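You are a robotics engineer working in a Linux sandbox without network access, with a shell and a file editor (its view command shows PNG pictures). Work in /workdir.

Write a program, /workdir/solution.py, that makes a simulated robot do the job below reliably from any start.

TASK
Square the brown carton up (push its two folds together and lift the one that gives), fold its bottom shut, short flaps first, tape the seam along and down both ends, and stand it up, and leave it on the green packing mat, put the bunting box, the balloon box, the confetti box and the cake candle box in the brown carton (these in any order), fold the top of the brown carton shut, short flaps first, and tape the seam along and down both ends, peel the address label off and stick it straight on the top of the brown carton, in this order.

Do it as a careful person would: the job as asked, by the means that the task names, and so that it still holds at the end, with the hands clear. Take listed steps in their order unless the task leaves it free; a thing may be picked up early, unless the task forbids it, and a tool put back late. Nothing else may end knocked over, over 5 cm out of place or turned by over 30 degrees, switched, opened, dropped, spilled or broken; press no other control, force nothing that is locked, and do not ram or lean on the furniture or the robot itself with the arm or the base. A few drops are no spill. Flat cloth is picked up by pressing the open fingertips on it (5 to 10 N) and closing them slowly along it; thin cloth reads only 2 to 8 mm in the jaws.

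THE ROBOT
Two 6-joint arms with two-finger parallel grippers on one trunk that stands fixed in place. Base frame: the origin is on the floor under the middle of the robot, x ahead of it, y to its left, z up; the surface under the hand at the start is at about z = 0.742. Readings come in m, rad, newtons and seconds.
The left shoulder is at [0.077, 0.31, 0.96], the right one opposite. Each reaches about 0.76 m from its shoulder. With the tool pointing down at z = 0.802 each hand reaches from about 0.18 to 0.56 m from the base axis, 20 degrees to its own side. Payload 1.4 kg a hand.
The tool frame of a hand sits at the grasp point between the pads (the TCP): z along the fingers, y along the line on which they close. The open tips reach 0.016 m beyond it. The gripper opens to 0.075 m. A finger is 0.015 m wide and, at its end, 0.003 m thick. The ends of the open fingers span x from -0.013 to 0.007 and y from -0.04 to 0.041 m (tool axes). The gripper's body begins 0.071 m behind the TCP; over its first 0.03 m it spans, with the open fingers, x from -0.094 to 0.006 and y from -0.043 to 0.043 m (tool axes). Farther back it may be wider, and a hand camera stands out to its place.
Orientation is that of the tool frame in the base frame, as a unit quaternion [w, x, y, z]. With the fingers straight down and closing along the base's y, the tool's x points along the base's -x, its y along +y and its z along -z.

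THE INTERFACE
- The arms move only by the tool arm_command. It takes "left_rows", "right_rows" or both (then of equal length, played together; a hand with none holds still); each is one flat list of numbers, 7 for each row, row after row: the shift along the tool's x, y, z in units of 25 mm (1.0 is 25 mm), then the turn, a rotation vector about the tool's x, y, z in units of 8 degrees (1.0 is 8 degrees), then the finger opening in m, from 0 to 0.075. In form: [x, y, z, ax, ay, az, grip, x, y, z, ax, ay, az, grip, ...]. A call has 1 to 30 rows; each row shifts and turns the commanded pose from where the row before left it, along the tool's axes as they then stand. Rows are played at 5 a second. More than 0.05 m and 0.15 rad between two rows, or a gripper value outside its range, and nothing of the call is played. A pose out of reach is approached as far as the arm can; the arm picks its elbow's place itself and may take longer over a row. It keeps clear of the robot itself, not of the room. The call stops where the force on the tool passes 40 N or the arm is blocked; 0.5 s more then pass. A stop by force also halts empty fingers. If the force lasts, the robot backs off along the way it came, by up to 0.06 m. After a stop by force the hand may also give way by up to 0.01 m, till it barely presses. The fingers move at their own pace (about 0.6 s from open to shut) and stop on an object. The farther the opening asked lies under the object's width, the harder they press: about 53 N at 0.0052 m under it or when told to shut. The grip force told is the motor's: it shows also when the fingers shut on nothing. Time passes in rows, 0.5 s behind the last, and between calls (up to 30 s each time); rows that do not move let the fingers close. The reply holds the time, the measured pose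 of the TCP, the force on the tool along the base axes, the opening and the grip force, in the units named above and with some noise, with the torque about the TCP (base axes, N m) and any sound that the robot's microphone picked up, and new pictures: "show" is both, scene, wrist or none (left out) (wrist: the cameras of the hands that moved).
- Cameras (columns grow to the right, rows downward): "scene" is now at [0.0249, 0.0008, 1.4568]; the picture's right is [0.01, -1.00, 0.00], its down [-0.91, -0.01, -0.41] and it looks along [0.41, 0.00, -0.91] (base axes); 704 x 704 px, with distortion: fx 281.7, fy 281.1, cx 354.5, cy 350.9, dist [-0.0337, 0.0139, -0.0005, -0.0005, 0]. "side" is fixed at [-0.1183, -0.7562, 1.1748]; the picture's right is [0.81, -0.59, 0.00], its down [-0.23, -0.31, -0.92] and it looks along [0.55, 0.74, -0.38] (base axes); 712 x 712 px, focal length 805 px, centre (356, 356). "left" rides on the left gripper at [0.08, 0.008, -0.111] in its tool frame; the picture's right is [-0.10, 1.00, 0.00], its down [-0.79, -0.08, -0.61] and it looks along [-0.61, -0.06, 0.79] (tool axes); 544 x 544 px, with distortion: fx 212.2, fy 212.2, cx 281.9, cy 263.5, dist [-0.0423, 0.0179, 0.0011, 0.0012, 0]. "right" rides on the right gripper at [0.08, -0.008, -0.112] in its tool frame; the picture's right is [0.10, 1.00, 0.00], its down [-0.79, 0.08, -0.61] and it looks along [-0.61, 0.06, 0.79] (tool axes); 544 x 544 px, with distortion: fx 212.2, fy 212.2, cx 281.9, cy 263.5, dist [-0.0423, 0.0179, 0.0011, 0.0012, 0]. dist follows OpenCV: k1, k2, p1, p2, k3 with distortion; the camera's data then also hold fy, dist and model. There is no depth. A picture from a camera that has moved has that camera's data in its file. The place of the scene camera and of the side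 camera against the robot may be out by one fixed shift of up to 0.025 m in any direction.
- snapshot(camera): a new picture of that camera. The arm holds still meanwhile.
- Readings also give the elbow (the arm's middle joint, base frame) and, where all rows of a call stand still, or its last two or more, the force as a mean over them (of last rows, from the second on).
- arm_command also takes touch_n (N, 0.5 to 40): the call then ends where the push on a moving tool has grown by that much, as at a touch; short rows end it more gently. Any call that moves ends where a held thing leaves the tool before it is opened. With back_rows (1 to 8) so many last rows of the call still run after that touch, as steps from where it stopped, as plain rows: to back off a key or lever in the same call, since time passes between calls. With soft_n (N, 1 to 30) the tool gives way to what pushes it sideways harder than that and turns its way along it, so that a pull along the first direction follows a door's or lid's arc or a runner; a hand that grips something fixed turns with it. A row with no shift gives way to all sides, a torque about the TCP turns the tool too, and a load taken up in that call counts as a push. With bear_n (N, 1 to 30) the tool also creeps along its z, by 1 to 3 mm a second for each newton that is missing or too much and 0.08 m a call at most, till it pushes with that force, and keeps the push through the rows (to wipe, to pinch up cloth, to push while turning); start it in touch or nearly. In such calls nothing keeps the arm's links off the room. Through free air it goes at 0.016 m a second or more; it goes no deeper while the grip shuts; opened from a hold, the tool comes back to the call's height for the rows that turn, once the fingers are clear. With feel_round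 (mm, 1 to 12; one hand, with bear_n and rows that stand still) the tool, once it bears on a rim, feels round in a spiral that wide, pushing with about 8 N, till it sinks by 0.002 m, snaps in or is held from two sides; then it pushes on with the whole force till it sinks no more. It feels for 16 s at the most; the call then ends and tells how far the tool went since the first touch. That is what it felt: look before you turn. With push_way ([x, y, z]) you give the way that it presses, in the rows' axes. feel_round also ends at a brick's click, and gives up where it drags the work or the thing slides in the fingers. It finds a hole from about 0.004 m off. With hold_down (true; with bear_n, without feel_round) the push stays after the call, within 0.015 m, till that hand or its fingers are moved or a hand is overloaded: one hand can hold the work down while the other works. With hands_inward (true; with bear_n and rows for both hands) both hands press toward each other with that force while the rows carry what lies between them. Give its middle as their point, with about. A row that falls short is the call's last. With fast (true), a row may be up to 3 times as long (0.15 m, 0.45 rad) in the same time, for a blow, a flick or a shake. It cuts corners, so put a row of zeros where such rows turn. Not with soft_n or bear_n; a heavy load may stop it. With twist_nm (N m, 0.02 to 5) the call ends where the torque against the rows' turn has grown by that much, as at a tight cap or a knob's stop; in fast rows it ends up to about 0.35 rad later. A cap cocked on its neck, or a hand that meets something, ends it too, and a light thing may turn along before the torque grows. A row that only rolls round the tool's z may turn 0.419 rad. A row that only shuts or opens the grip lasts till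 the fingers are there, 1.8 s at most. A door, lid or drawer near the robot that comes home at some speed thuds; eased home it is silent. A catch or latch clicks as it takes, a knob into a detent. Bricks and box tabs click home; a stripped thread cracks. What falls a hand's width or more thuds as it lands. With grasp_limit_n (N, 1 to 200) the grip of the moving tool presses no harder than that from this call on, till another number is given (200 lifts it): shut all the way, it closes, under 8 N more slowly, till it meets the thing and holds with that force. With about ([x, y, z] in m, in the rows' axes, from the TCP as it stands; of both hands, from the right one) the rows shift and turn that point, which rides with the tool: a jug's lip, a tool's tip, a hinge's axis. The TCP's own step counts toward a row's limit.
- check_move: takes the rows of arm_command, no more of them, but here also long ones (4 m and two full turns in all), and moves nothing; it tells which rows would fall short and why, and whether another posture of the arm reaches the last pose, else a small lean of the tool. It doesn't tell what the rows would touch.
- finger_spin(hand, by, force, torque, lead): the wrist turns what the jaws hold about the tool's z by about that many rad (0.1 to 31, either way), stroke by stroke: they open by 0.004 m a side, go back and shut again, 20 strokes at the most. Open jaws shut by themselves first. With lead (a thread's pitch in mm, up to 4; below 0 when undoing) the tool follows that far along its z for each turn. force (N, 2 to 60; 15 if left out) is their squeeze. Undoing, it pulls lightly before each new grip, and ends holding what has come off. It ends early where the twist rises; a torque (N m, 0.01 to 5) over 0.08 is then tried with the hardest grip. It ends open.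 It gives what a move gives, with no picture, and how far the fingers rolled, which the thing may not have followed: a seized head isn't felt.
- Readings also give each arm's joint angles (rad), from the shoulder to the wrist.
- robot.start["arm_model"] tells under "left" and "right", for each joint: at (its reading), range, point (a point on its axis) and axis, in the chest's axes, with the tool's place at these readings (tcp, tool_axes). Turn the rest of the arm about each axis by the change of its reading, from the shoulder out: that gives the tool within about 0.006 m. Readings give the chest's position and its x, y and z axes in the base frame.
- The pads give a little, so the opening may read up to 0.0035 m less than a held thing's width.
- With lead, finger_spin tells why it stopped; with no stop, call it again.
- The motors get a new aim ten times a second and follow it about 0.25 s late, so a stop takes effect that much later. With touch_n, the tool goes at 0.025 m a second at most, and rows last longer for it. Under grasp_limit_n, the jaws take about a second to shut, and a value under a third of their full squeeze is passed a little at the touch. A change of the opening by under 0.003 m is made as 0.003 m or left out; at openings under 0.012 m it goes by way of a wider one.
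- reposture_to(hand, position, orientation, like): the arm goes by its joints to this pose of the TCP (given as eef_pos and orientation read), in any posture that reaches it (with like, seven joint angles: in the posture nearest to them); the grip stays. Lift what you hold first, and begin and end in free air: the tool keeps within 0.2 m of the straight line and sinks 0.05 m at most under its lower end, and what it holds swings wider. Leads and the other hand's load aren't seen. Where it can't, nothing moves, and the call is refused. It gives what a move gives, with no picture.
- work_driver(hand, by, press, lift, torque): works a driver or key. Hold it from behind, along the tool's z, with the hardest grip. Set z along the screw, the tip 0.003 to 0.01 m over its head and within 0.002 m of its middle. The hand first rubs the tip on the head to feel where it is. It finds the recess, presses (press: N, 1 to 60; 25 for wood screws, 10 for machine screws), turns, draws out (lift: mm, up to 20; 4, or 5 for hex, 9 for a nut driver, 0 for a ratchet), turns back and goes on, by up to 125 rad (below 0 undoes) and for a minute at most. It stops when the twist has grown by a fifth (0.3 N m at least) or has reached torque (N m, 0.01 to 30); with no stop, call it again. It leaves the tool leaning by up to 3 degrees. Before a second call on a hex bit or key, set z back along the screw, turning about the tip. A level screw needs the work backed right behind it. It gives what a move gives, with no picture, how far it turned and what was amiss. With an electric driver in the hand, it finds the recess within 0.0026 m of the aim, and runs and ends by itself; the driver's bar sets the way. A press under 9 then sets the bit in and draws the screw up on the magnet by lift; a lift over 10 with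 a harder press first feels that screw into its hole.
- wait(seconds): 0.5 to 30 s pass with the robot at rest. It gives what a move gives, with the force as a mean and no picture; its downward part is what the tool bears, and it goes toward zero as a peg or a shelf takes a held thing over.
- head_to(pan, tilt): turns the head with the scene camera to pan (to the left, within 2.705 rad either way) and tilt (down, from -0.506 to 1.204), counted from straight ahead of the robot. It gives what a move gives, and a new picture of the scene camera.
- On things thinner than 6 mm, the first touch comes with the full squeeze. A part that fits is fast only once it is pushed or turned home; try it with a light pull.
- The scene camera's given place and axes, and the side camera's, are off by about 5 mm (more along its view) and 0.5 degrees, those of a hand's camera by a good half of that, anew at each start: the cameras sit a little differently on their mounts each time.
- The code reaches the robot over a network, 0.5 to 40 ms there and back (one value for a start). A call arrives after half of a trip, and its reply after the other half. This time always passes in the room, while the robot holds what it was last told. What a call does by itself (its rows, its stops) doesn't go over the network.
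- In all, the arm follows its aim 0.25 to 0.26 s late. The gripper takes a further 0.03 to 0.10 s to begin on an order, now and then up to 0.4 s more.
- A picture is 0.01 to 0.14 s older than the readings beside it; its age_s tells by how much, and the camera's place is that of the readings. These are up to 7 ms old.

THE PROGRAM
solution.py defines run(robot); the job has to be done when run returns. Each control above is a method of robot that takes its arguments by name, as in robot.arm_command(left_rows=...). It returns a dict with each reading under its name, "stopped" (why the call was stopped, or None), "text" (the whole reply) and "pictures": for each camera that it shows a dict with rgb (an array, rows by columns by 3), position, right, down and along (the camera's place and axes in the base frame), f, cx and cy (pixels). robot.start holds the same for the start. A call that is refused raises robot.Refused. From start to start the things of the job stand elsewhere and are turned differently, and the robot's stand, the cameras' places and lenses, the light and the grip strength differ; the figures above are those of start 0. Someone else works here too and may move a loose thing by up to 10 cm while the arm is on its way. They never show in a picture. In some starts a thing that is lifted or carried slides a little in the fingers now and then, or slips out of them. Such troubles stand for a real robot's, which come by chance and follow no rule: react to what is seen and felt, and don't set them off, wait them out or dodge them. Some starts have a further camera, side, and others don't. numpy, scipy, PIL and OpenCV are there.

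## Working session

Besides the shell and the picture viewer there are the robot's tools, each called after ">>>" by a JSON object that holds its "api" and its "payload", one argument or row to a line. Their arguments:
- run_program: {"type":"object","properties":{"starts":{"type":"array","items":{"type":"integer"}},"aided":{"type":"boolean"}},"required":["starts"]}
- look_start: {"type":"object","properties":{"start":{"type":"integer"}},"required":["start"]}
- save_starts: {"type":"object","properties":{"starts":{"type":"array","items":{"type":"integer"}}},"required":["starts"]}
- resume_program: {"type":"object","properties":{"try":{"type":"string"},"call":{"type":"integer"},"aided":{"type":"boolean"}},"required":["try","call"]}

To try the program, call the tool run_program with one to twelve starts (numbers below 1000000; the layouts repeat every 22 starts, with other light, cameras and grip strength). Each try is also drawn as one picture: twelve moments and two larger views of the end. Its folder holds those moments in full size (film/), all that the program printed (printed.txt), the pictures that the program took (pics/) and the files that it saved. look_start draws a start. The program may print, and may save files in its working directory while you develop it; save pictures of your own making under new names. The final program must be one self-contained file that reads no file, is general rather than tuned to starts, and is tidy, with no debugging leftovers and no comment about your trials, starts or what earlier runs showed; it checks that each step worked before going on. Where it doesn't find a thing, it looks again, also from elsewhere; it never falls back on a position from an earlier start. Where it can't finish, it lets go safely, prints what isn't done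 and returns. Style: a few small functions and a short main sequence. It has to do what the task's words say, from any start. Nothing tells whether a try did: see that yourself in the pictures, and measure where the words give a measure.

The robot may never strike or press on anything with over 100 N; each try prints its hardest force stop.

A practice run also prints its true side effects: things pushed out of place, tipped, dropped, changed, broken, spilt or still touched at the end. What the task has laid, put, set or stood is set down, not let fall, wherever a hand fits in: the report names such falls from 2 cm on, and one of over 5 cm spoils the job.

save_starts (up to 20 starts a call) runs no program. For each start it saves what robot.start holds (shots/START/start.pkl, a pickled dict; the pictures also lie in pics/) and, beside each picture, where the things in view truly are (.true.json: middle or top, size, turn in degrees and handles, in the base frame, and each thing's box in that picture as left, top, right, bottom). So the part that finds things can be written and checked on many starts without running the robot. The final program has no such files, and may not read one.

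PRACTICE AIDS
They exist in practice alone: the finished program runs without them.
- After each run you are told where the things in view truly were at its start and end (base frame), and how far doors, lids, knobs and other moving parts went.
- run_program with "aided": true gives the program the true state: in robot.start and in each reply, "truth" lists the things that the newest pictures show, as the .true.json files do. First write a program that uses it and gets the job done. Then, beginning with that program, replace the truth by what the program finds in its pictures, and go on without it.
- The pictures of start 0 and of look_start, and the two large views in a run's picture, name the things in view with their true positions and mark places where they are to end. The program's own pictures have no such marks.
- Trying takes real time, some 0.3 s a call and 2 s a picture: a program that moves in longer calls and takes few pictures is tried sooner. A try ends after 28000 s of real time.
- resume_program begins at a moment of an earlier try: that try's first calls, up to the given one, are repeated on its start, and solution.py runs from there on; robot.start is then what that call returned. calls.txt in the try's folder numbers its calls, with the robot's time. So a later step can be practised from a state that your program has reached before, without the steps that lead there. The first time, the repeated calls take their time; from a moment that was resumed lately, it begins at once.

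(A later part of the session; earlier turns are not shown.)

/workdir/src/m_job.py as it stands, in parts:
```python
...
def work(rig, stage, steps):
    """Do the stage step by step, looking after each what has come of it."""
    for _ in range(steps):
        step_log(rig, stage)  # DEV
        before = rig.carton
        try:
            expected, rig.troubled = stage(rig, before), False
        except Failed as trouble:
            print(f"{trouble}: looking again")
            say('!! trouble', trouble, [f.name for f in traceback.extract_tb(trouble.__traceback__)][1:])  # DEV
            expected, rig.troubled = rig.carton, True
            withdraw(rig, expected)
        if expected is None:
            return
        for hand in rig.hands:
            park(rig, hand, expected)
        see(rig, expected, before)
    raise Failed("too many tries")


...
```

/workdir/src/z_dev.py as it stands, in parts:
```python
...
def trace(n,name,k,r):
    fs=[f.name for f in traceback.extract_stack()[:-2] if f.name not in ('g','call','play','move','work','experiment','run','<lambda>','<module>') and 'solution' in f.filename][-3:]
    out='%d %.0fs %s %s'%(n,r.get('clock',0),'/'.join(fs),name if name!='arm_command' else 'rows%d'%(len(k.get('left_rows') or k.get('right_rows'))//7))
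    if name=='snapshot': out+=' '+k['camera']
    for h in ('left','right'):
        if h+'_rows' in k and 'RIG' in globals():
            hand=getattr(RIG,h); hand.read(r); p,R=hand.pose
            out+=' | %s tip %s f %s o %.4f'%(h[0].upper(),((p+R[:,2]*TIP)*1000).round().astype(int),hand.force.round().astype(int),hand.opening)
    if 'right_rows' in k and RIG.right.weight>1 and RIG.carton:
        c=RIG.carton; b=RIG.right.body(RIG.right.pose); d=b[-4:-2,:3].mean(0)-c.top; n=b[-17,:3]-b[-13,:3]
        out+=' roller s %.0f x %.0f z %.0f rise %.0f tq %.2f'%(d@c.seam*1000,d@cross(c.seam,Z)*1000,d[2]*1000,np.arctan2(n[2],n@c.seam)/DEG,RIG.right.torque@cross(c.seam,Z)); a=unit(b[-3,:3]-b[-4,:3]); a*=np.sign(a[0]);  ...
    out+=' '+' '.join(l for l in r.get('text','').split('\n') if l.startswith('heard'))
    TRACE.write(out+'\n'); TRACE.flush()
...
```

>>> {"api": "run_program", "payload": {
  "starts": [22,23,24,25,26,27,28,29,40,41,42,43],
  "aided": true
}}

```text
start 22: the program ran to its end; ended at 1296 s after 629 calls; force stops 0; side effects: none; picture: runs/090_start22/film.png
truly, at the start (base frame, m): brown carton middle [0.422, -0.05, 0.744], turned -65.0 degrees; green packing mat top [0.435, -0.05, 0.742], turned -90.0 degrees; bunting box middle [0.388, 0.4, 0.755], turned 133.0 degrees; brown carton inside top [0.382, -0.069, 0.82], turned -65.0 degrees; balloon box middle [0.3, -0.303, 0.759], turned 137.0 degrees; confetti box middle [0.323, -0.421, 0.757], turned 43.0 degrees; cake candle box middle [0.39, 0.204, 0.751], turned -85.0 degrees; address label middle [0.647, 0.21, 0.816], turned -52.0 degrees; brown carton left bottom flap middle [0.333, -0.059, 0.75], turned to 0.0 degrees (shut 90.0, open 0.0); brown carton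 front bottom flap middle [0.342, -0.087, 0.744], turned to 0.0 degrees (shut 90.0, open 0.0); brown carton left wall middle [0.41, -0.023, 0.75], turned to 2.0 degrees (shut 90.0, open 0.0); brown carton back bottom flap middle [0.405, -0.223, 0.753], turned to 0.0 degrees (shut 90.0, open 0.0); brown carton back wall middle [0.486, -0.186, 0.753], turned to 178.0 degrees (shut 90.0, open 0.0); brown carton left top flap middle [0.487, 0.013, 0.75], turned to 0.0 degrees (shut 90.0, open 0.0); brown carton front top flap middle [0.503, -0.012, 0.744], turned to 0.0 degrees (shut 90.0, open 0.0); brown carton back top flap middle [0.566, -0.148, 0.753], turned to 0.0 degrees (shut 90.0, open 0.0)
truly, at the end (base frame, m): brown carton middle [0.539, -0.032, 0.794], turned -74.0 degrees; bunting box middle [0.453, -0.104, 0.764], turned 17.0 degrees; address label middle [0.432, -0.066, 0.847], turned -162.0 degrees; red tape gun middle [0.538, -0.441, 0.769], turned -7.0 degrees
truly, parts that move: brown carton left bottom flap turns from 90 (shut) to 0 (open) degrees: 0 at the start, 0 to 132.3 on the way, 89.7 at the end; brown carton front bottom flap turns from 90 (shut) to 0 (open) degrees: 0 at the start, -1.5 to 90.3 on the way, 90 at the end; brown carton left wall turns from 90 (shut) to 0 (open) degrees: 2 at the start, 2 to 87.8 on the way, 87.4 at the end; brown carton back bottom flap turns from 90 (shut) to 0 (open) degrees: 0 at the start, -69.6 to 90.3 on the way, 90 at the end; brown carton back wall turns from 90 (shut) to 0 (open) degrees: 178 at the start, 45 to 178 on the way, 92.6 at the end; brown carton left top flap turns from 90 (shut) to 0 (open) degrees: 0 at the start, 0 to 130.4 on the way, 90 at the end; brown carton front top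 flap turns from 90 (shut) to 0 (open) degrees: 0 at the start, -42.1 to 90.3 on the way, 90.3 at the end; brown carton back top flap turns from 90 (shut) to 0 (open) degrees: 0 at the start, -32.1 to 90.4 on the way, 90.2 at the end
DONE

start 23: the program ran to its end; ended at 262 s after 164 calls; force stops 0; side effects: none; picture: runs/090_start23/film.png
truly, at the start (base frame, m): brown carton middle [0.467, 0.039, 0.744], turned -58.0 degrees; green packing mat top [0.485, 0.0, 0.742], turned -90.0 degrees; bunting box middle [0.349, 0.441, 0.755], turned -11.0 degrees; brown carton inside top [0.429, 0.015, 0.82], turned -58.0 degrees; balloon box middle [0.385, -0.303, 0.758], turned 75.0 degrees; confetti box middle [0.4, -0.411, 0.757], turned 112.0 degrees; cake candle box middle [0.435, 0.296, 0.751], turned -22.0 degrees; address label middle [0.622, 0.313, 0.816], turned -90.0 degrees; brown carton front bottom flap middle [0.392, -0.008, 0.744], turned to 0.0 degrees (shut 90.0, open 0.0); brown carton back bottom flap middle [0.471, -0.136, 0.753], turned to 0.0 degrees (shut 90.0, open 0.0); brown carton left bottom flap middle [0.379, 0.019, 0.75], turned to 0.0 degrees (shut 90.0, open 0.0); brown carton left wall middle [0.451, 0.064, 0.75], turned to 2.0 degrees (shut 90.0, open 0.0); brown carton back wall middle [0.546, -0.089, 0.753], turned to 178.0 degrees (shut 90.0, open 0.0); brown carton left top flap middle [0.523, 0.109, 0.75], turned to 0.0 degrees (shut 90.0, open 0.0); brown carton front top flap middle [0.542, 0.086, 0.744], turned to 0.0 degrees (shut 90.0, open 0.0); brown carton back top flap middle [0.622, -0.042, 0.753], turned to 0.0 degrees (shut 90.0, open 0.0)
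truly, at the end (base frame, m): brown carton middle [0.467, 0.039, 0.744], turned -58.0 degrees; green packing mat top [0.485, 0.0, 0.742], turned -90.0 degrees; bunting box middle [0.349, 0.441, 0.755], turned -11.0 degrees; brown carton inside top [0.429, 0.015, 0.82], turned -58.0 degrees; balloon box middle [0.465, -0.267, 0.758], turned 72.0 degrees; confetti box middle [0.4, -0.411, 0.757], turned 112.0 degrees; cake candle box middle [0.433, 0.301, 0.751], turned -90.0 degrees; address label middle [0.622, 0.313, 0.816], turned -90.0 degrees
truly, parts that move: brown carton front bottom flap turns from 90 (shut) to 0 (open) degrees: 0 at the start, 0 to 0 on the way, 0 at the end; brown carton back bottom flap turns from 90 (shut) to 0 (open) degrees: 0 at the start, 0 to 0 on the way, 0 at the end; brown carton left bottom flap turns from 90 (shut) to 0 (open) degrees: 0 at the start, 0 to 0 on the way, 0 at the end; brown carton left wall turns from 90 (shut) to 0 (open) degrees: 2 at the start, 2 to 2 on the way, 2 at the end; brown carton back wall turns from 90 (shut) to 0 (open) degrees: 178 at the start, 178 to 178 on the way, 178 at the end; brown carton left top flap turns from 90 (shut) to 0 (open) degrees: 0 at the start, 0 to 0 on the way, 0 at the end; brown carton front top flap turns from 90 (shut) to 0 (open) degrees: 0 at the start, 0 to 0 on the way, 0 at the end; brown carton back top flap turns from 90 (shut) to 0 (open) degrees: 0 at the start, 0 to 0 on the way, 0 at the end
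EXC

start 24: the program ran to its end; ended at 1482 s after 691 calls; force stops 0; side effects: none; picture: runs/090_start24/film.png
truly, at the start (base frame, m): brown carton middle [0.521, 0.045, 0.744], turned -110.0 degrees; green packing mat top [0.485, 0.0, 0.742], turned -90.0 degrees; bunting box middle [0.385, 0.276, 0.755], turned -79.0 degrees; brown carton inside top [0.48, 0.061, 0.82], turned -110.0 degrees; balloon box middle [0.341, -0.3, 0.758], turned 180.0 degrees; confetti box middle [0.34, -0.44, 0.757], turned 169.0 degrees; cake candle box middle [0.539, 0.306, 0.751], turned 71.0 degrees; address label middle [0.678, 0.318, 0.816], turned -56.0 degrees; brown carton left bottom flap middle [0.452, 0.103, 0.75], turned to 0.0 degrees (shut 90.0, open 0.0); brown carton front bottom flap middle [0.438, 0.076, 0.744], turned to 0.0 degrees (shut 90.0, open 0.0); brown carton back bottom flap middle [0.386, -0.064, 0.753], turned to 0.0 degrees (shut 90.0, open 0.0); brown carton right bottom flap middle [0.379, -0.094, 0.746], turned to -0.0 degrees (shut 90.0, open 0.0); brown carton left wall middle [0.532, 0.073, 0.75], turned to 2.0 degrees (shut 90.0, open 0.0); brown carton back wall middle [0.469, -0.095, 0.753], turned to 178.0 degrees (shut 90.0, open 0.0); brown carton left top flap middle [0.612, 0.044, 0.75], turned to 0.0 degrees (shut 90.0, open 0.0); brown carton front top flap middle [0.605, 0.014, 0.744], turned to 0.0 degrees (shut 90.0, open 0.0)
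truly, at the end (base frame, m): brown carton middle [0.541, -0.029, 0.794], turned -75.0 degrees; bunting box middle [0.454, -0.102, 0.764], turned -164.0 degrees; address label middle [0.459, -0.172, 0.795], turned -162.0 degrees; red tape gun middle [0.49, -0.426, 0.769], turned -85.0 degrees
truly, parts that move: brown carton left bottom flap turns from 90 (shut) to 0 (open) degrees: 0 at the start, 0 to 132.8 on the way, 89.7 at the end; brown carton front bottom flap turns from 90 (shut) to 0 (open) degrees: 0 at the start, -4.3 to 90.3 on the way, 90 at the end; brown carton back bottom flap turns from 90 (shut) to 0 (open) degrees: 0 at the start, -66 to 90.3 on the way, 90 at the end; brown carton right bottom flap turns from 90 (shut) to 0 (open) degrees: -0 at the start, -0 to 125.2 on the way, 89.8 at the end; brown carton left wall turns from 90 (shut) to 0 (open) degrees: 2 at the start, 2 to 113.4 on the way, 87.4 at the end; brown carton back wall turns from 90 (shut) to 0 (open) degrees: 178 at the start, 45 to 178 on the way, 92.6 at the end; brown carton left top flap turns from 90 (shut) to 0 (open) degrees: 0 at the start, -0.1 to 134.7 on the way, 90 at the end; brown carton front top flap turns from 90 (shut) to 0 (open) degrees: 0 at the start, -41.3 to 90.3 on the way, 90.3 at the end
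EXC

start 25: the program ran to its end; ended at 770 s after 504 calls; force stops 0; side effects: none; picture: runs/090_start25/film.png
truly, at the start (base frame, m): brown carton middle [0.448, 0.086, 0.744], turned -63.0 degrees; green packing mat top [0.435, 0.1, 0.742], turned -90.0 degrees; bunting box middle [0.426, 0.36, 0.756], turned -153.0 degrees; brown carton inside top [0.408, 0.066, 0.82], turned -63.0 degrees; balloon box middle [0.351, -0.224, 0.758], turned 168.0 degrees; confetti box middle [0.337, -0.373, 0.757], turned -120.0 degrees; cake candle box middle [0.456, 0.517, 0.751], turned -14.0 degrees; address label middle [0.562, 0.404, 0.816], turned -77.0 degrees; brown carton back bottom flap middle [0.435, -0.088, 0.753], turned to 0.0 degrees (shut 90.0, open 0.0); brown carton front bottom flap middle [0.368, 0.046, 0.744], turned to 0.0 degrees (shut 90.0, open 0.0); brown carton left bottom flap middle [0.358, 0.075, 0.75], turned to 0.0 degrees (shut 90.0, open 0.0); brown carton back wall middle [0.515, -0.048, 0.753], turned to 178.0 degrees (shut 90.0, open 0.0); brown carton left wall middle [0.434, 0.113, 0.75], turned to 2.0 degrees (shut 90.0, open 0.0); brown carton left top flap middle [0.51, 0.151, 0.75], turned to 0.0 degrees (shut 90.0, open 0.0); brown carton back top flap middle [0.594, -0.008, 0.753], turned to 0.0 degrees (shut 90.0, open 0.0); brown carton front top flap middle [0.527, 0.126, 0.744], turned to 0.0 degrees (shut 90.0, open 0.0)
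truly, at the end (base frame, m): brown carton middle [0.372, 0.047, 0.868], turned -110.0 degrees; bunting box middle [0.426, 0.399, 0.755], turned -91.0 degrees; brown carton inside top [0.444, 0.021, 0.913], turned -110.0 degrees; balloon box middle [0.347, -0.477, 0.758], turned 91.0 degrees; confetti box middle [0.337, -0.373, 0.757], turned -120.0 degrees; cake candle box middle [0.456, 0.517, 0.751], turned -14.0 degrees; address label middle [0.562, 0.404, 0.816], turned -77.0 degrees
truly, parts that move: brown carton back bottom flap turns from 90 (shut) to 0 (open) degrees: 0 at the start, -71.9 to 90.4 on the way, 52.4 at the end; brown carton front bottom flap turns from 90 (shut) to 0 (open) degrees: 0 at the start, -1.2 to 90.3 on the way, 52.6 at the end; brown carton left bottom flap turns from 90 (shut) to 0 (open) degrees: 0 at the start, 0 to 133.2 on the way, 88.2 at the end; brown carton back wall turns from 90 (shut) to 0 (open) degrees: 178 at the start, 45 to 178 on the way, 91.5 at the end; brown carton left wall turns from 90 (shut) to 0 (open) degrees: 2 at the start, 2 to 87.8 on the way, 87.5 at the end; brown carton left top flap turns from 90 (shut) to 0 (open) degrees: 0 at the start, 0 to 0 on the way, -0 at the end; brown carton back top flap turns from 90 (shut) to 0 (open) degrees: 0 at the start, 0 to 4.1 on the way, 0.8 at the end; brown carton front top flap turns from 90 (shut) to 0 (open) degrees: 0 at the start, -0.1 to 3.8 on the way, 2.4 at the end
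EXC

start 26: the program ran to its end; ended at 1402 s after 674 calls; force stops 0; side effects: none; picture: runs/090_start26/film.png
truly, at the start (base frame, m): brown carton middle [0.532, 0.177, 0.744], turned -97.0 degrees; green packing mat top [0.585, 0.1, 0.742], turned -90.0 degrees; bunting box middle [0.55, 0.484, 0.755], turned 19.0 degrees; brown carton inside top [0.487, 0.183, 0.82], turned -97.0 degrees; balloon box middle [0.475, -0.213, 0.758], turned -8.0 degrees; confetti box middle [0.5, -0.325, 0.757], turned 167.0 degrees; cake candle box middle [0.6, 0.356, 0.751], turned -72.0 degrees; address label middle [0.778, 0.402, 0.816], turned -127.0 degrees
truly, at the end (base frame, m): brown carton middle [0.569, -0.004, 0.794], turned -75.0 degrees; green packing mat top [0.585, 0.1, 0.742], turned -90.0 degrees; bunting box middle [0.479, -0.075, 0.764], turned 15.0 degrees; address label middle [0.466, -0.046, 0.847], turned -164.0 degrees
truly, parts that move: brown carton left bottom flap turns from 90 (shut) to 0 (open) degrees: 0 at the start, 0 to 129.6 on the way, 89.8 at the end; brown carton left wall turns from 90 (shut) to 0 (open) degrees: 2 at the start, 2 to 135 on the way, 87.4 at the end; brown carton left top flap turns from 90 (shut) to 0 (open) degrees: 0 at the start, -0.3 to 131 on the way, 90 at the end; brown carton front bottom flap turns from 90 (shut) to 0 (open) degrees: 0 at the start, -3.3 to 90.3 on the way, 90 at the end; brown carton front top flap turns from 90 (shut) to 0 (open) degrees: 0 at the start, -37.2 to 90.3 on the way, 90.3 at the end; brown carton back wall turns from 90 (shut) to 0 (open) degrees: 178 at the start, 45 to 178 on the way, 92.6 at the end; brown carton back bottom flap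 turns from 90 (shut) to 0 (open) degrees: 0 at the start, -67.2 to 90.3 on the way, 90.2 at the end; brown carton back top flap turns from 90 (shut) to 0 (open) degrees: 0 at the start, -32.5 to 90.3 on the way, 90.2 at the end
DONE

start 27: the program ran to its end; ended at 1281 s after 649 calls; force stops 0; side effects: none; picture: runs/090_start27/film.png
truly, at the start (base frame, m): brown carton middle [0.453, 0.031, 0.744], turned -68.0 degrees; green packing mat top [0.435, 0.0, 0.742], turned -90.0 degrees; bunting box middle [0.342, 0.328, 0.755], turned 148.0 degrees; brown carton inside top [0.411, 0.015, 0.82], turned -68.0 degrees; balloon box middle [0.311, -0.254, 0.759], turned -169.0 degrees; confetti box middle [0.35, -0.379, 0.757], turned -53.0 degrees; cake candle box middle [0.639, 0.142, 0.751], turned -88.0 degrees; address label middle [0.649, 0.306, 0.816], turned -86.0 degrees; brown carton back bottom flap middle [0.426, -0.141, 0.753], turned to 0.0 degrees (shut 90.0, open 0.0); brown carton front bottom flap middle [0.37, -0.002, 0.744], turned to 0.0 degrees (shut 90.0, open 0.0); brown carton left bottom flap middle [0.363, 0.028, 0.75], turned to 0.0 degrees (shut 90.0, open 0.0); brown carton left wall middle [0.442, 0.059, 0.75], turned to 2.0 degrees (shut 90.0, open 0.0); brown carton back wall middle [0.508, -0.108, 0.753], turned to 178.0 degrees (shut 90.0, open 0.0); brown carton left top flap middle [0.521, 0.09, 0.75], turned to 0.0 degrees (shut 90.0, open 0.0); brown carton front top flap middle [0.535, 0.064, 0.744], turned to 0.0 degrees (shut 90.0, open 0.0); brown carton back top flap middle [0.591, -0.075, 0.753], turned to 0.0 degrees (shut 90.0, open 0.0)
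truly, at the end (base frame, m): brown carton middle [0.546, -0.031, 0.794], turned -75.0 degrees; green packing mat top [0.435, 0.0, 0.742], turned -90.0 degrees; bunting box middle [0.459, -0.108, 0.764], turned 16.0 degrees; address label middle [0.472, -0.172, 0.795], turned -161.0 degrees; red tape gun middle [0.481, -0.424, 0.769], turned -83.0 degrees
truly, parts that move: brown carton back bottom flap turns from 90 (shut) to 0 (open) degrees: 0 at the start, -74 to 90.3 on the way, 90 at the end; brown carton front bottom flap turns from 90 (shut) to 0 (open) degrees: 0 at the start, -1.5 to 90.3 on the way, 90 at the end; brown carton left bottom flap turns from 90 (shut) to 0 (open) degrees: 0 at the start, 0 to 127.8 on the way, 89.7 at the end; brown carton left wall turns from 90 (shut) to 0 (open) degrees: 2 at the start, 2 to 135 on the way, 87.4 at the end; brown carton back wall turns from 90 (shut) to 0 (open) degrees: 178 at the start, 45 to 178 on the way, 92.6 at the end; brown carton left top flap turns from 90 (shut) to 0 (open) degrees: 0 at the start, 0 to 129.8 on the way, 90 at the end; brown carton front top flap turns from 90 (shut) to 0 (open) degrees: 0 at the start, -37.1 to 90.3 on the way, 90.3 at the end; brown carton back top flap turns from 90 (shut) to 0 (open) degrees: 0 at the start, -32.1 to 90.3 on the way, 90.3 at the end
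EXC

start 28: the program ran to its end; ended at 1298 s after 634 calls; force stops 0; side effects: none; picture: runs/090_start28/film.png
truly, at the start (base frame, m): brown carton middle [0.409, -0.059, 0.744], turned -82.0 degrees; green packing mat top [0.485, -0.05, 0.742], turned -90.0 degrees; bunting box middle [0.441, 0.351, 0.755], turned -131.0 degrees; brown carton inside top [0.365, -0.065, 0.82], turned -82.0 degrees; balloon box middle [0.422, -0.376, 0.758], turned -89.0 degrees; confetti box middle [0.402, -0.509, 0.757], turned 64.0 degrees; cake candle box middle [0.455, 0.225, 0.751], turned 33.0 degrees; address label middle [0.56, 0.289, 0.816], turned -100.0 degrees; brown carton left bottom flap middle [0.321, -0.04, 0.75], turned to 0.0 degrees (shut 90.0, open 0.0); brown carton left wall middle [0.405, -0.029, 0.75], turned to 2.0 degrees (shut 90.0, open 0.0); brown carton back bottom flap middle [0.341, -0.219, 0.753], turned to 0.0 degrees (shut 90.0, open 0.0); brown carton front bottom flap middle [0.321, -0.07, 0.744], turned to 0.0 degrees (shut 90.0, open 0.0); brown carton right bottom flap middle [0.349, -0.248, 0.746], turned to -0.0 degrees (shut 90.0, open 0.0); brown carton left top flap middle [0.489, -0.018, 0.75], turned to 0.0 degrees (shut 90.0, open 0.0); brown carton back wall middle [0.429, -0.207, 0.753], turned to 178.0 degrees (shut 90.0, open 0.0); brown carton right wall middle [0.433, -0.237, 0.746], turned to 2.0 degrees (shut 90.0, open 0.0)
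truly, at the end (base frame, m): bunting box middle [0.451, -0.106, 0.764], turned -165.0 degrees; balloon box middle [0.492, 0.004, 0.767], turned 13.0 degrees; confetti box middle [0.425, -0.006, 0.767], turned -169.0 degrees; address label middle [0.436, -0.071, 0.847], turned -167.0 degrees
truly, parts that move: brown carton left bottom flap turns from 90 (shut) to 0 (open) degrees: 0 at the start, 0 to 135.1 on the way, 89.7 at the end; brown carton left wall turns from 90 (shut) to 0 (open) degrees: 2 at the start, 2 to 87.8 on the way, 87.4 at the end; brown carton back bottom flap turns from 90 (shut) to 0 (open) degrees: 0 at the start, -67.9 to 90.3 on the way, 90 at the end; brown carton front bottom flap turns from 90 (shut) to 0 (open) degrees: 0 at the start, -3.6 to 90.3 on the way, 90 at the end; brown carton right bottom flap turns from 90 (shut) to 0 (open) degrees: -0 at the start, -0.1 to 123.9 on the way, 89.8 at the end; brown carton left top flap turns from 90 (shut) to 0 (open) degrees: 0 at the start, -0.1 to 131 on the way, 90 at the end; brown carton back wall turns from 90 (shut) to 0 (open) degrees: 178 at the start, 45 to 178 on the way, 92.6 at the end; brown carton right wall turns from 90 (shut) to 0 (open) degrees: 2 at the start, 2 to 135 on the way, 87.4 at the end
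DONE

start 29: the program ran to its end; ended at 1249 s after 620 calls; force stops 0; side effects: none; picture: runs/090_start29/film.png
truly, at the start (base frame, m): brown carton middle [0.454, 0.11, 0.744], turned -88.0 degrees; green packing mat top [0.435, 0.05, 0.742], turned -90.0 degrees; bunting box middle [0.458, 0.515, 0.755], turned 44.0 degrees; brown carton inside top [0.41, 0.109, 0.82], turned -88.0 degrees; balloon box middle [0.323, -0.36, 0.758], turned -169.0 degrees; confetti box middle [0.325, -0.263, 0.757], turned -109.0 degrees; cake candle box middle [0.379, 0.318, 0.751], turned 25.0 degrees; address label middle [0.562, 0.345, 0.816], turned -98.0 degrees; brown carton back bottom flap middle [0.37, -0.042, 0.753], turned to 0.0 degrees (shut 90.0, open 0.0); brown carton left bottom flap middle [0.369, 0.138, 0.75], turned to 0.0 degrees (shut 90.0, open 0.0); brown carton front bottom flap middle [0.366, 0.107, 0.744], turned to 0.0 degrees (shut 90.0, open 0.0); brown carton back wall middle [0.459, -0.04, 0.753], turned to 178.0 degrees (shut 90.0, open 0.0); brown carton left wall middle [0.454, 0.14, 0.75], turned to 2.0 degrees (shut 90.0, open 0.0); label feeder middle [0.588, 0.341, 0.777], turned -98.0 degrees; brown carton left top flap middle [0.539, 0.142, 0.75], turned to 0.0 degrees (shut 90.0, open 0.0); brown carton back top flap middle [0.547, -0.038, 0.753], turned to 0.0 degrees (shut 90.0, open 0.0)
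truly, at the end (base frame, m): brown carton middle [0.531, -0.025, 0.794], turned -76.0 degrees; green packing mat top [0.435, 0.05, 0.742], turned -90.0 degrees; bunting box middle [0.445, -0.098, 0.764], turned 14.0 degrees; balloon box middle [0.486, 0.01, 0.767], turned 12.0 degrees; confetti box middle [0.419, 0.005, 0.767], turned 12.0 degrees; address label middle [0.427, -0.059, 0.847], turned -165.0 degrees
truly, parts that move: brown carton back bottom flap turns from 90 (shut) to 0 (open) degrees: 0 at the start, -68.2 to 90.3 on the way, 90 at the end; brown carton left bottom flap turns from 90 (shut) to 0 (open) degrees: 0 at the start, 0 to 129.8 on the way, 89.9 at the end; brown carton front bottom flap turns from 90 (shut) to 0 (open) degrees: 0 at the start, -1.5 to 90.3 on the way, 90 at the end; brown carton back wall turns from 90 (shut) to 0 (open) degrees: 178 at the start, 45 to 178 on the way, 92.6 at the end; brown carton left wall turns from 90 (shut) to 0 (open) degrees: 2 at the start, 2 to 87.7 on the way, 87.4 at the end; brown carton left top flap turns from 90 (shut) to 0 (open) degrees: 0 at the start, -0.1 to 129 on the way, 90 at the end; brown carton back top flap turns from 90 (shut) to 0 (open) degrees: 0 at the start, -33.1 to 90.3 on the way, 90.2 at the end; brown carton front top flap turns from 90 (shut) to 0 (open) degrees: 0 at the start, -39.2 to 90.3 on the way, 90.3 at the end
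DONE

start 40: the program ran to its end; ended at 1285 s after 601 calls; force stops 0; side effects: none; picture: runs/090_start40/film.png
truly, at the start (base frame, m): brown carton middle [0.413, -0.004, 0.744], turned -1.0 degrees; green packing mat top [0.435, 0.0, 0.742], turned -90.0 degrees; bunting box middle [0.44, 0.447, 0.755], turned 96.0 degrees; brown carton inside top [0.413, -0.049, 0.82], turned -1.0 degrees; balloon box middle [0.337, -0.312, 0.758], turned 85.0 degrees; confetti box middle [0.334, -0.422, 0.757], turned -65.0 degrees; cake candle box middle [0.357, 0.327, 0.751], turned 117.0 degrees; address label middle [0.569, 0.35, 0.816], turned -94.0 degrees; brown carton left top flap middle [0.384, 0.081, 0.75], turned to 0.0 degrees (shut 90.0, open 0.0); brown carton front top flap middle [0.415, 0.085, 0.744], turned to 0.0 degrees (shut 90.0, open 0.0); brown carton left wall middle [0.383, -0.004, 0.75], turned to 2.0 degrees (shut 90.0, open 0.0); brown carton left bottom flap middle [0.382, -0.088, 0.75], turned to 0.0 degrees (shut 90.0, open 0.0); brown carton front bottom flap middle [0.412, -0.093, 0.744], turned to 0.0 degrees (shut 90.0, open 0.0); brown carton back top flap middle [0.565, 0.083, 0.753], turned to 0.0 degrees (shut 90.0, open 0.0); brown carton right top flap middle [0.595, 0.079, 0.746], turned to -0.0 degrees (shut 90.0, open 0.0); label feeder middle [0.595, 0.348, 0.777], turned -94.0 degrees
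truly, at the end (base frame, m): brown carton middle [0.534, -0.028, 0.794], turned -75.0 degrees; bunting box middle [0.447, -0.102, 0.764], turned 16.0 degrees; address label middle [0.434, -0.078, 0.847], turned -166.0 degrees
truly, parts that move: brown carton left top flap turns from 90 (shut) to 0 (open) degrees: 0 at the start, -0.2 to 130.1 on the way, 90 at the end; brown carton front top flap turns from 90 (shut) to 0 (open) degrees: 0 at the start, -40.7 to 90.3 on the way, 90.3 at the end; brown carton left wall turns from 90 (shut) to 0 (open) degrees: 2 at the start, 2 to 135 on the way, 87.4 at the end; brown carton left bottom flap turns from 90 (shut) to 0 (open) degrees: 0 at the start, 0 to 132.7 on the way, 89.7 at the end; brown carton front bottom flap turns from 90 (shut) to 0 (open) degrees: 0 at the start, -1.5 to 90.3 on the way, 90 at the end; brown carton back top flap turns from 90 (shut) to 0 (open) degrees: 0 at the start, -31.8 to 90.3 on the way, 90.2 at the end; brown carton right top flap turns from 90 (shut) to 0 (open) degrees: -0 at the start, -0 to 126.7 on the way, 90 at the end; brown carton back wall turns from 90 (shut) to 0 (open) degrees: 178 at the start, 45 to 178 on the way, 92.6 at the end
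DONE

start 41: the program ran to its end; ended at 1664 s after 796 calls; force stops 0; side effects: none; picture: runs/090_start41/film.png
truly, at the start (base frame, m): brown carton middle [0.428, -0.014, 0.744], turned -46.0 degrees; green packing mat top [0.435, -0.05, 0.742], turned -90.0 degrees; bunting box middle [0.416, 0.255, 0.755], turned 160.0 degrees; brown carton inside top [0.396, -0.045, 0.82], turned -46.0 degrees; balloon box middle [0.318, -0.299, 0.759], turned 32.0 degrees; confetti box middle [0.347, -0.484, 0.757], turned 10.0 degrees; cake candle box middle [0.31, 0.316, 0.751], turned -127.0 degrees; address label middle [0.581, 0.296, 0.816], turned -109.0 degrees; brown carton left bottom flap middle [0.346, -0.051, 0.75], turned to 0.0 degrees (shut 90.0, open 0.0); brown carton front bottom flap middle [0.364, -0.076, 0.744], turned to 0.0 degrees (shut 90.0, open 0.0); brown carton left top flap middle [0.469, 0.066, 0.75], turned to 0.0 degrees (shut 90.0, open 0.0); brown carton back bottom flap middle [0.467, -0.184, 0.753], turned to 0.0 degrees (shut 90.0, open 0.0); brown carton left wall middle [0.407, 0.008, 0.75], turned to 2.0 degrees (shut 90.0, open 0.0); brown carton front top flap middle [0.492, 0.047, 0.744], turned to 0.0 degrees (shut 90.0, open 0.0); brown carton back wall middle [0.532, -0.123, 0.753], turned to 178.0 degrees (shut 90.0, open 0.0); label feeder middle [0.606, 0.287, 0.777], turned -109.0 degrees
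truly, at the end (base frame, m): brown carton middle [0.549, -0.032, 0.794], turned -75.0 degrees; bunting box middle [0.461, -0.102, 0.764], turned 15.0 degrees; address label middle [0.442, -0.067, 0.847], turned -164.0 degrees; red tape gun middle [0.551, -0.458, 0.769], turned 18.0 degrees
truly, parts that move: brown carton left bottom flap turns from 90 (shut) to 0 (open) degrees: 0 at the start, 0 to 133 on the way, 89.7 at the end; brown carton front bottom flap turns from 90 (shut) to 0 (open) degrees: 0 at the start, -1.2 to 90.3 on the way, 90 at the end; brown carton left top flap turns from 90 (shut) to 0 (open) degrees: 0 at the start, -0.2 to 131.7 on the way, 90 at the end; brown carton back bottom flap turns from 90 (shut) to 0 (open) degrees: 0 at the start, -68 to 90.3 on the way, 90.2 at the end; brown carton left wall turns from 90 (shut) to 0 (open) degrees: 2 at the start, 2 to 135 on the way, 87.4 at the end; brown carton front top flap turns from 90 (shut) to 0 (open) degrees: 0 at the start, -37.8 to 90.3 on the way, 90.3 at the end; brown carton back wall turns from 90 (shut) to 0 (open) degrees: 178 at the start, 45 to 178 on the way, 92.6 at the end; brown carton back top flap turns from 90 (shut) to 0 (open) degrees: 0 at the start, -32.7 to 90.3 on the way, 90.2 at the end
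DONE

start 42: the program ran to its end; ended at 1438 s after 692 calls; force stops 0; side effects: none; picture: runs/090_start42/film.png
truly, at the start (base frame, m): brown carton middle [0.5, 0.034, 0.744], turned -100.0 degrees; green packing mat top [0.485, 0.0, 0.742], turned -90.0 degrees; bunting box middle [0.458, 0.395, 0.755], turned 149.0 degrees; brown carton inside top [0.456, 0.042, 0.82], turned -100.0 degrees; balloon box middle [0.328, -0.268, 0.758], turned 11.0 degrees; confetti box middle [0.378, -0.389, 0.757], turned -134.0 degrees; cake candle box middle [0.347, 0.3, 0.751], turned -82.0 degrees; address label middle [0.576, 0.301, 0.816], turned -88.0 degrees; brown carton back bottom flap middle [0.385, -0.098, 0.753], turned to 0.0 degrees (shut 90.0, open 0.0); brown carton right bottom flap middle [0.384, -0.128, 0.746], turned to -0.0 degrees (shut 90.0, open 0.0); brown carton left bottom flap middle [0.422, 0.079, 0.75], turned to 0.0 degrees (shut 90.0, open 0.0); brown carton back wall middle [0.473, -0.114, 0.753], turned to 178.0 degrees (shut 90.0, open 0.0); brown carton front bottom flap middle [0.412, 0.05, 0.744], turned to 0.0 degrees (shut 90.0, open 0.0); brown carton left wall middle [0.505, 0.063, 0.75], turned to 2.0 degrees (shut 90.0, open 0.0); brown carton back top flap middle [0.56, -0.13, 0.753], turned to 0.0 degrees (shut 90.0, open 0.0); label feeder middle [0.602, 0.302, 0.777], turned -88.0 degrees
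truly, at the end (base frame, m): brown carton middle [0.538, -0.028, 0.794], turned -75.0 degrees; bunting box middle [0.451, -0.102, 0.764], turned 17.0 degrees; address label middle [0.433, -0.062, 0.847], turned -164.0 degrees
truly, parts that move: brown carton back bottom flap turns from 90 (shut) to 0 (open) degrees: 0 at the start, -67.5 to 90.3 on the way, 90 at the end; brown carton right bottom flap turns from 90 (shut) to 0 (open) degrees: -0 at the start, -0 to 124.5 on the way, 89.8 at the end; brown carton left bottom flap turns from 90 (shut) to 0 (open) degrees: 0 at the start, 0 to 132.8 on the way, 89.7 at the end; brown carton back wall turns from 90 (shut) to 0 (open) degrees: 178 at the start, 45 to 178 on the way, 92.5 at the end; brown carton front bottom flap turns from 90 (shut) to 0 (open) degrees: 0 at the start, -1.4 to 90.3 on the way, 90 at the end; brown carton left wall turns from 90 (shut) to 0 (open) degrees: 2 at the start, 2 to 88.7 on the way, 87.5 at the end; brown carton back top flap turns from 90 (shut) to 0 (open) degrees: 0 at the start, -32.8 to 90.3 on the way, 90.2 at the end; brown carton left top flap turns from 90 (shut) to 0 (open) degrees: 0 at the start, -0.1 to 132 on the way, 90 at the end
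DONE

start 43: the program ran to its end; ended at 1446 s after 674 calls; force stops 2, the hardest at 53 N; side effects: none; picture: runs/090_start43/film.png
truly, at the start (base frame, m): brown carton middle [0.435, 0.126, 0.744], turned -69.0 degrees; green packing mat top [0.485, 0.05, 0.742], turned -90.0 degrees; bunting box middle [0.424, 0.372, 0.755], turned -150.0 degrees; brown carton inside top [0.393, 0.11, 0.82], turned -69.0 degrees; balloon box middle [0.39, -0.248, 0.758], turned 7.0 degrees; confetti box middle [0.38, -0.388, 0.757], turned 83.0 degrees; cake candle box middle [0.528, 0.408, 0.751], turned -172.0 degrees; address label middle [0.631, 0.358, 0.816], turned -123.0 degrees; brown carton back bottom flap middle [0.407, -0.046, 0.753], turned to 0.0 degrees (shut 90.0, open 0.0); brown carton front bottom flap middle [0.352, 0.094, 0.744], turned to 0.0 degrees (shut 90.0, open 0.0); brown carton left bottom flap middle [0.345, 0.123, 0.75], turned to 0.0 degrees (shut 90.0, open 0.0); brown carton back wall middle [0.49, -0.013, 0.753], turned to 178.0 degrees (shut 90.0, open 0.0); brown carton left wall middle [0.424, 0.154, 0.75], turned to 2.0 degrees (shut 90.0, open 0.0); brown carton back top flap middle [0.572, 0.019, 0.753], turned to 0.0 degrees (shut 90.0, open 0.0); brown carton front top flap middle [0.517, 0.159, 0.744], turned to 0.0 degrees (shut 90.0, open 0.0); brown carton left top flap middle [0.503, 0.186, 0.75], turned to 0.0 degrees (shut 90.0, open 0.0)
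truly, at the end (base frame, m): brown carton middle [0.546, -0.037, 0.794], turned -76.0 degrees; bunting box middle [0.455, -0.104, 0.764], turned -166.0 degrees; balloon box middle [0.501, -0.002, 0.767], turned -168.0 degrees; address label middle [0.442, -0.068, 0.847], turned -164.0 degrees
truly, parts that move: brown carton back bottom flap turns from 90 (shut) to 0 (open) degrees: 0 at the start, -70.6 to 90.3 on the way, 90 at the end; brown carton front bottom flap turns from 90 (shut) to 0 (open) degrees: 0 at the start, -1.8 to 90.3 on the way, 90 at the end; brown carton left bottom flap turns from 90 (shut) to 0 (open) degrees: 0 at the start, 0 to 136.3 on the way, 89.7 at the end; brown carton back wall turns from 90 (shut) to 0 (open) degrees: 178 at the start, 45 to 178 on the way, 90.2 at the end; brown carton left wall turns from 90 (shut) to 0 (open) degrees: 2 at the start, 2 to 135 on the way, 89.8 at the end; brown carton back top flap turns from 90 (shut) to 0 (open) degrees: 0 at the start, -32.7 to 90.3 on the way, 90.2 at the end; brown carton front top flap turns from 90 (shut) to 0 (open) degrees: 0 at the start, -38.8 to 90.3 on the way, 90.3 at the end; brown carton left top flap turns from 90 (shut) to 0 (open) degrees: 0 at the start, -0.1 to 128.8 on the way, 90 at the end
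DONE
```

```bash
cd /workdir; for d in runs/090_start*; do echo "== $d"; grep -E '^>|!!|Failed|Error|strip False|stop:|projected' $d/log.txt | sed "s/'<lambda>', //; s/'g', //; s/'move', 'move', 'play', 'play'//; s/!! trouble/!!/" | cut -c1-130 | awk '/^>/{printf "%s ", substr($2,1,7); next} {print ""; print}' | grep -v '^$' | uniq -c | cut -c6-; echo; done | grep -v '^$' | cut -c1-260; grep -h "seat" runs/090*/log.txt | awk '{printf "%s ",$2}'; echo;  grep -h "straddle" runs/090*/log.txt | awk '{printf "%s ",$2}'
```

```text
== runs/090_start22
 1 set_asi set_asi raise_f shift fold_wa shift fold_wa move_gu upend fold_ri slide fold_le slide tuck fold_lo tape lay_ove upend spread stow stow stow stow slide fold_ri fold_le tuck fold_lo tape put_lab move_gu 
== runs/090_start23
 1 set_asi 
 1 !! the balloon box has moved ['make_room', 'set_aside', 'take_box', 'reach_for']
 1 set_asi set_asi 
 1    [59] stop: stopped in row 3 (right hand): the held thing left the tool; the commanded pose is now the measured one
 1 !! a move was stopped ['make_room', 'set_aside', 'take_box', ]
 1 set_asi 
 1 !! the balloon box isn't in the fingers ['make_room', 'set_aside', 'take_box', 'check_grip']
 1 set_asi 
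 1 !! the balloon box isn't in the fingers ['make_room', 'set_aside', 'take_box', 'check_grip']
 1 set_asi 
 1 !! the balloon box isn't in the fingers ['make_room', 'set_aside', 'take_box', 'check_grip']
 1 set_asi 
 1 !! the balloon box isn't in the fingers ['make_room', 'set_aside', 'take_box', 'check_grip']
 1 set_asi 
 1 !! the balloon box isn't in the fingers ['make_room', 'set_aside', 'take_box', 'check_grip']
 1 set_asi 
 1 !! the balloon box isn't in the fingers ['make_room', 'set_aside', 'take_box', 'check_grip']
 1 set_asi 
 1 !! the balloon box isn't in the fingers ['make_room', 'set_aside', 'take_box', 'check_grip']
 1 set_asi 
 1 !! the balloon box isn't in the fingers ['make_room', 'set_aside', 'take_box', 'check_grip']
 1 set_asi 
 1 !! the balloon box isn't in the fingers ['make_room', 'set_aside', 'take_box', 'check_grip']
 1     raise Failed("too many tries")
 1 <run_path>.Failed: too many tries
== runs/090_start24
 1 set_asi set_asi raise_f shift fold_wa shift fold_wa move_gu upend slide fold_ri fold_ri 
 1    projected 0.0055
 1 slide fold_ri fold_le tuck fold_lo tape 
 1    [334] stop: stopped in row 22 (right hand): the held thing left the tool; the commanded pose is now the measured one
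 1 !! a move was stopped ['close', 'seal', 'tape', 'set_down', 'travel', 'play', 'play']
 1 lay_ove upend spread stow stow stow 
 1    [433] stop: stopped in row 5 (right hand): the held thing left the tool; the commanded pose is now the measured one
 1 !! a move was stopped ['fill', 'stow', 'travel', 'play', 'play']
 1 slide stow stow move_gu slide fold_ri fold_le tuck fold_lo tape put_lab 
 7 !! the label doesn't show ['label']
 1     raise Failed("too many tries")
 1 <run_path>.Failed: too many tries
== runs/090_start25
 1 set_asi set_asi raise_f shift fold_wa fold_wa shift fold_wa move_gu 
 1    [144] stop: stopped in row 19 (right hand): the held thing left the tool; the commanded pose is now the measured one
 1 !! a move was stopped ['close', 'move_gun', ]
 1 move_gu upend fold_ri fold_le slide tuck fold_lo tape 
 1    [278] stop: stopped in row 1 (right hand): the held thing left the tool; the commanded pose is now the measured one
 1 !! a move was stopped ['close', 'seal', 'tape', 'settle', ]
18 !! the gun doesn't show ['close', 'make_room', 'thing']
 1     raise Failed("too many tries")
 1 <run_path>.Failed: too many tries
== runs/090_start26
 1 set_asi set_asi set_asi 
 1 !! the confetti box has moved ['make_room', 'set_aside', 'take_box', 'reach_for']
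 1 set_asi set_asi raise_f shift fold_wa shift shift fold_wa move_gu upend fold_ri slide fold_le slide tuck fold_lo tape lay_ove upend slide spread stow stow stow stow slide fold_ri fold_le tuck fold_lo tape put_lab move_gu 
== runs/090_start27
 1 set_asi set_asi raise_f shift fold_wa shift fold_wa move_gu upend fold_ri fold_le slide tuck fold_lo tape lay_ove upend spread stow stow stow stow slide fold_ri fold_le tuck fold_lo tape put_lab put_lab 
 6 !! the label doesn't show ['label']
 1     raise Failed("too many tries")
 1 <run_path>.Failed: too many tries
== runs/090_start28
 1 set_asi set_asi set_asi raise_f shift fold_wa shift fold_wa move_gu upend fold_ri fold_ri fold_le slide tuck fold_lo tape lay_ove upend spread stow stow stow stow slide fold_ri fold_le tuck fold_lo tape put_lab move_gu 
== runs/090_start29
 1 set_asi set_asi raise_f shift fold_wa shift fold_wa move_gu upend fold_ri fold_le slide tuck fold_lo tape lay_ove upend spread stow stow stow 
 1 !! the balloon box has moved ['fill', 'stow', 'take_box', 'reach_for']
 1 slide stow stow slide fold_ri fold_le tuck fold_lo tape put_lab move_gu 
== runs/090_start40
 1 set_asi raise_f shift shift fold_wa shift fold_wa move_gu upend fold_ri fold_le slide tuck fold_lo tape lay_ove upend spread stow stow stow slide stow slide fold_ri fold_le tuck fold_lo tape put_lab move_gu 
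== runs/090_start41
 1 set_asi set_asi raise_f shift fold_wa shift fold_wa shift fold_wa shift fold_wa shift fold_wa shift fold_wa move_gu upend fold_ri slide fold_le tuck fold_lo tape 
 1 !! a move fell short ['close', 'seal', 'tape', 'hold_down', ]
 1 !! the gun doesn't show ['close', 'make_room', 'thing']
 1 fold_lo tape lay_ove 
 1 !! the carton isn't between the hands ['stand_up', 'lay_over', 'squeeze', 'along']
 1 lay_ove upend spread stow stow stow stow slide fold_ri fold_le tuck fold_lo tape put_lab move_gu 
== runs/090_start42
 1 set_asi raise_f shift fold_wa fold_wa shift fold_wa move_gu upend fold_ri fold_le slide tuck fold_lo tape 
 1    strip False [set(), set(), set(), set(), set()] set() last z -55
 1 move_gu fold_lo tape lay_ove upend spread stow stow stow stow slide fold_ri fold_le tuck fold_lo tape put_lab move_gu 
== runs/090_start43
 1 set_asi raise_f shift fold_wa shift fold_wa move_gu upend fold_ri fold_le slide tuck fold_lo tape 
 1    [225] stop: stopped in row 4 (right hand): the force on the tool passed its limit at 49 N (the readings are from after the stop
 1 !! a move was stopped ['close', 'seal', 'tape', 'take_gun', ]
 1 fold_lo tape 
 1    [272] stop: stopped in row 4 (right hand): the force on the tool passed its limit at 53 N (the readings are from after the stop
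 1 !! a move was stopped ['close', 'seal', 'tape', 'take_gun', ]
 1 fold_lo tape lay_ove upend spread stow stow stow stow slide fold_ri fold_le tuck fold_lo tape put_lab move_gu 
0.955 0.961 0.955 0.960 0.847 0.925 0.959 0.963 0.953 0.961 0.964 0.965 0.966 0.967 0.960 0.957 0.962 0.849 0.947 0.949 0.946 0.956 
4 3 3 3 3 2 6 4 2 3 3 2 2 3 2 12 10 3 5 11 9 4 3 3 2 
```

```bash
cd /workdir; sed -n 1,32p runs/090_start23/log.txt | cut -c1-220; sed -n '55,75p' runs/090_start23/trace.txt | cut -c1-120; ls runs/090_start23/pics | grep png | tr '\n' ' ' | cut -c1-900
```

```text
frame off [-0.009  0.001  0.   ] side True
== cp 00 call 29
> set_aside balloon box
   wrist balloon box 0.02 [-78. -29.   0.]
PRINT the balloon box has moved: looking again
!! trouble the balloon box has moved ['make_room', 'g', 'set_aside', 'take_box', 'reach_for']
   refind balloon box (np.float64(0.014449927033538893), array([ 0.376, -0.303,  0.758])) (np.float64(0.8976162862325767), array([ 0.456, -0.274,  0.758]))
[37] C [0.467, 0.039, 0.744] y-58.0 t0
     guess d [3 2 0] yaw 0.8 skew 0.0 flaps [6] | fit d [0 1 0] yaw -0.0 skew 0.0 flaps [0] misfit 0.002
== cp 01 call 37
> set_aside cake candle box
   wrist cake candle box 0.94 [-1.  0.  0.]
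   refind cake candle box False (np.float64(0.9026364645710854), array([0.423, 0.303, 0.751]))
[53] C [0.467, 0.039, 0.744] y-58.0 t0
     guess d [0 1 0] yaw -0.0 skew 0.0 flaps [0] | fit d [0 1 0] yaw -0.0 skew 0.0 flaps [0] misfit 0.001
== cp 02 call 53
> set_aside balloon box
   wrist balloon box 0.97 [ 1. -0.  0.]
   [59] stop: stopped in row 3 (right hand): the held thing left the tool; the commanded pose is now the measured one
PRINT a move was stopped: looking again
!! trouble a move was stopped ['make_room', 'g', 'set_aside', 'take_box', 'move', 'move', 'play', 'play']
   refind balloon box False (np.float64(0.9007873543008585), array([ 0.456, -0.27 ,  0.758]))
[66] C [0.467, 0.039, 0.744] y-58.0 t0
     guess d [0 1 0] yaw 0.0 skew 0.0 flaps [0] | fit d [0 1 0] yaw 0.0 skew 0.0 flaps [0] misfit 0.002
== cp 03 call 66
> set_aside balloon box
   wrist balloon box 0.94 [ 2. -0.  0.]
PRINT the balloon box isn't in the fingers: looking again
!! trouble the balloon box isn't in the fingers ['make_room', 'g', 'set_aside', 'take_box', 'check_grip']
[77] C [0.467, 0.039, 0.744] y-58.0 t0
     guess d [0 1 0] yaw 0.0 skew 0.0 flaps [0] | fit d [0 1 0] yaw 0.0 skew 0.0 flaps [0] misfit 0.001
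== cp 04 call 77
55 91s take_box/reach_for/settle rows2 | R tip [ 457 -272  798] f [1 1 0] o 0.0750 
56 0s take_box/reach_for/look snapshot right 
57 92s make_room/set_aside/take_box rows4 | R tip [ 458 -272  753] f [ 0 -1  1] o 0.0750 
58 94s set_aside/take_box/grip rows2 | R tip [ 458 -271  753] f [0 0 1] o 0.0537 
59 96s make_room/set_aside/take_box rows4 | R tip [ 458 -272  793] f [-1  0  0] o 0.0372 
60 97s withdraw rows3 | R tip [ 458 -272  793] f [0 0 0] o 0.0522 
61 99s withdraw rows5 | R tip [ 453 -276  851] f [ 0  0 -1] o 0.0522 
62 100s park/reset reposture_to 
63 102s park/travel rows11 | R tip [ 202 -500  973] f [ 1 -1  1] o 0.0522 
64 103s park/reset reposture_to 
65 0s see/head_view snapshot scene 
66 0s seen_log/true_carton/tell snapshot side 
67 110s take_box/reach_for/travel rows11 | R tip [ 458 -266  816] f [-1  0  0] o 0.0750 
68 111s take_box/reach_for/settle rows2 | R tip [ 458 -266  802] f [ 0 -1  1] o 0.0750 
69 112s take_box/reach_for/settle rows2 | R tip [ 458 -265  800] f [0 0 1] o 0.0750 
70 0s take_box/reach_for/look snapshot right 
71 113s make_room/set_aside/take_box rows4 | R tip [ 459 -265  756] f [-1 -1  2] o 0.0750 
72 115s set_aside/take_box/grip rows2 | R tip [ 459 -263  755] f [0 0 1] o 0.0573 
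73 116s withdraw rows3 | R tip [ 460 -263  756] f [0 0 3] o 0.0720 
74 118s withdraw rows5 | R tip [ 458 -262  814] f [0 0 0] o 0.0722 
75 121s park/travel rows11 | R tip [ 201 -499  974] f [ 1 -2  1] o 0.0722 
000_left.png 000_right.png 000_scene.png 000_side.png 002_scene.png 004_left.png 007_left.png 009_left.png 012_left.png 015_left.png 017_left.png 021_right.png 024_right.png 026_right.png 029_right.png 031_right.png 034_right.png 036_scene.png 040_right.png 045_scene.png 046_side.png 051_left.png 065_scene.png 066_side.png 070_right.png 081_scene.png 082_side.png 087_right.png 094_scene.png 095_side.png 099_right.png 106_scene.png 107_side.png 112_right.png 119_scene.png 120_side.png 125_right.png 132_scene.png 133_side.png 137_right.png 144_scene.png 145_side.png 149_right.png 156_scene.png 157_side.png 161_right.png 168_scene.png 169_side.png 173_right.png 180_scene.png 181_side.png 185_right.png 192_scene.png 193_side.png 
```

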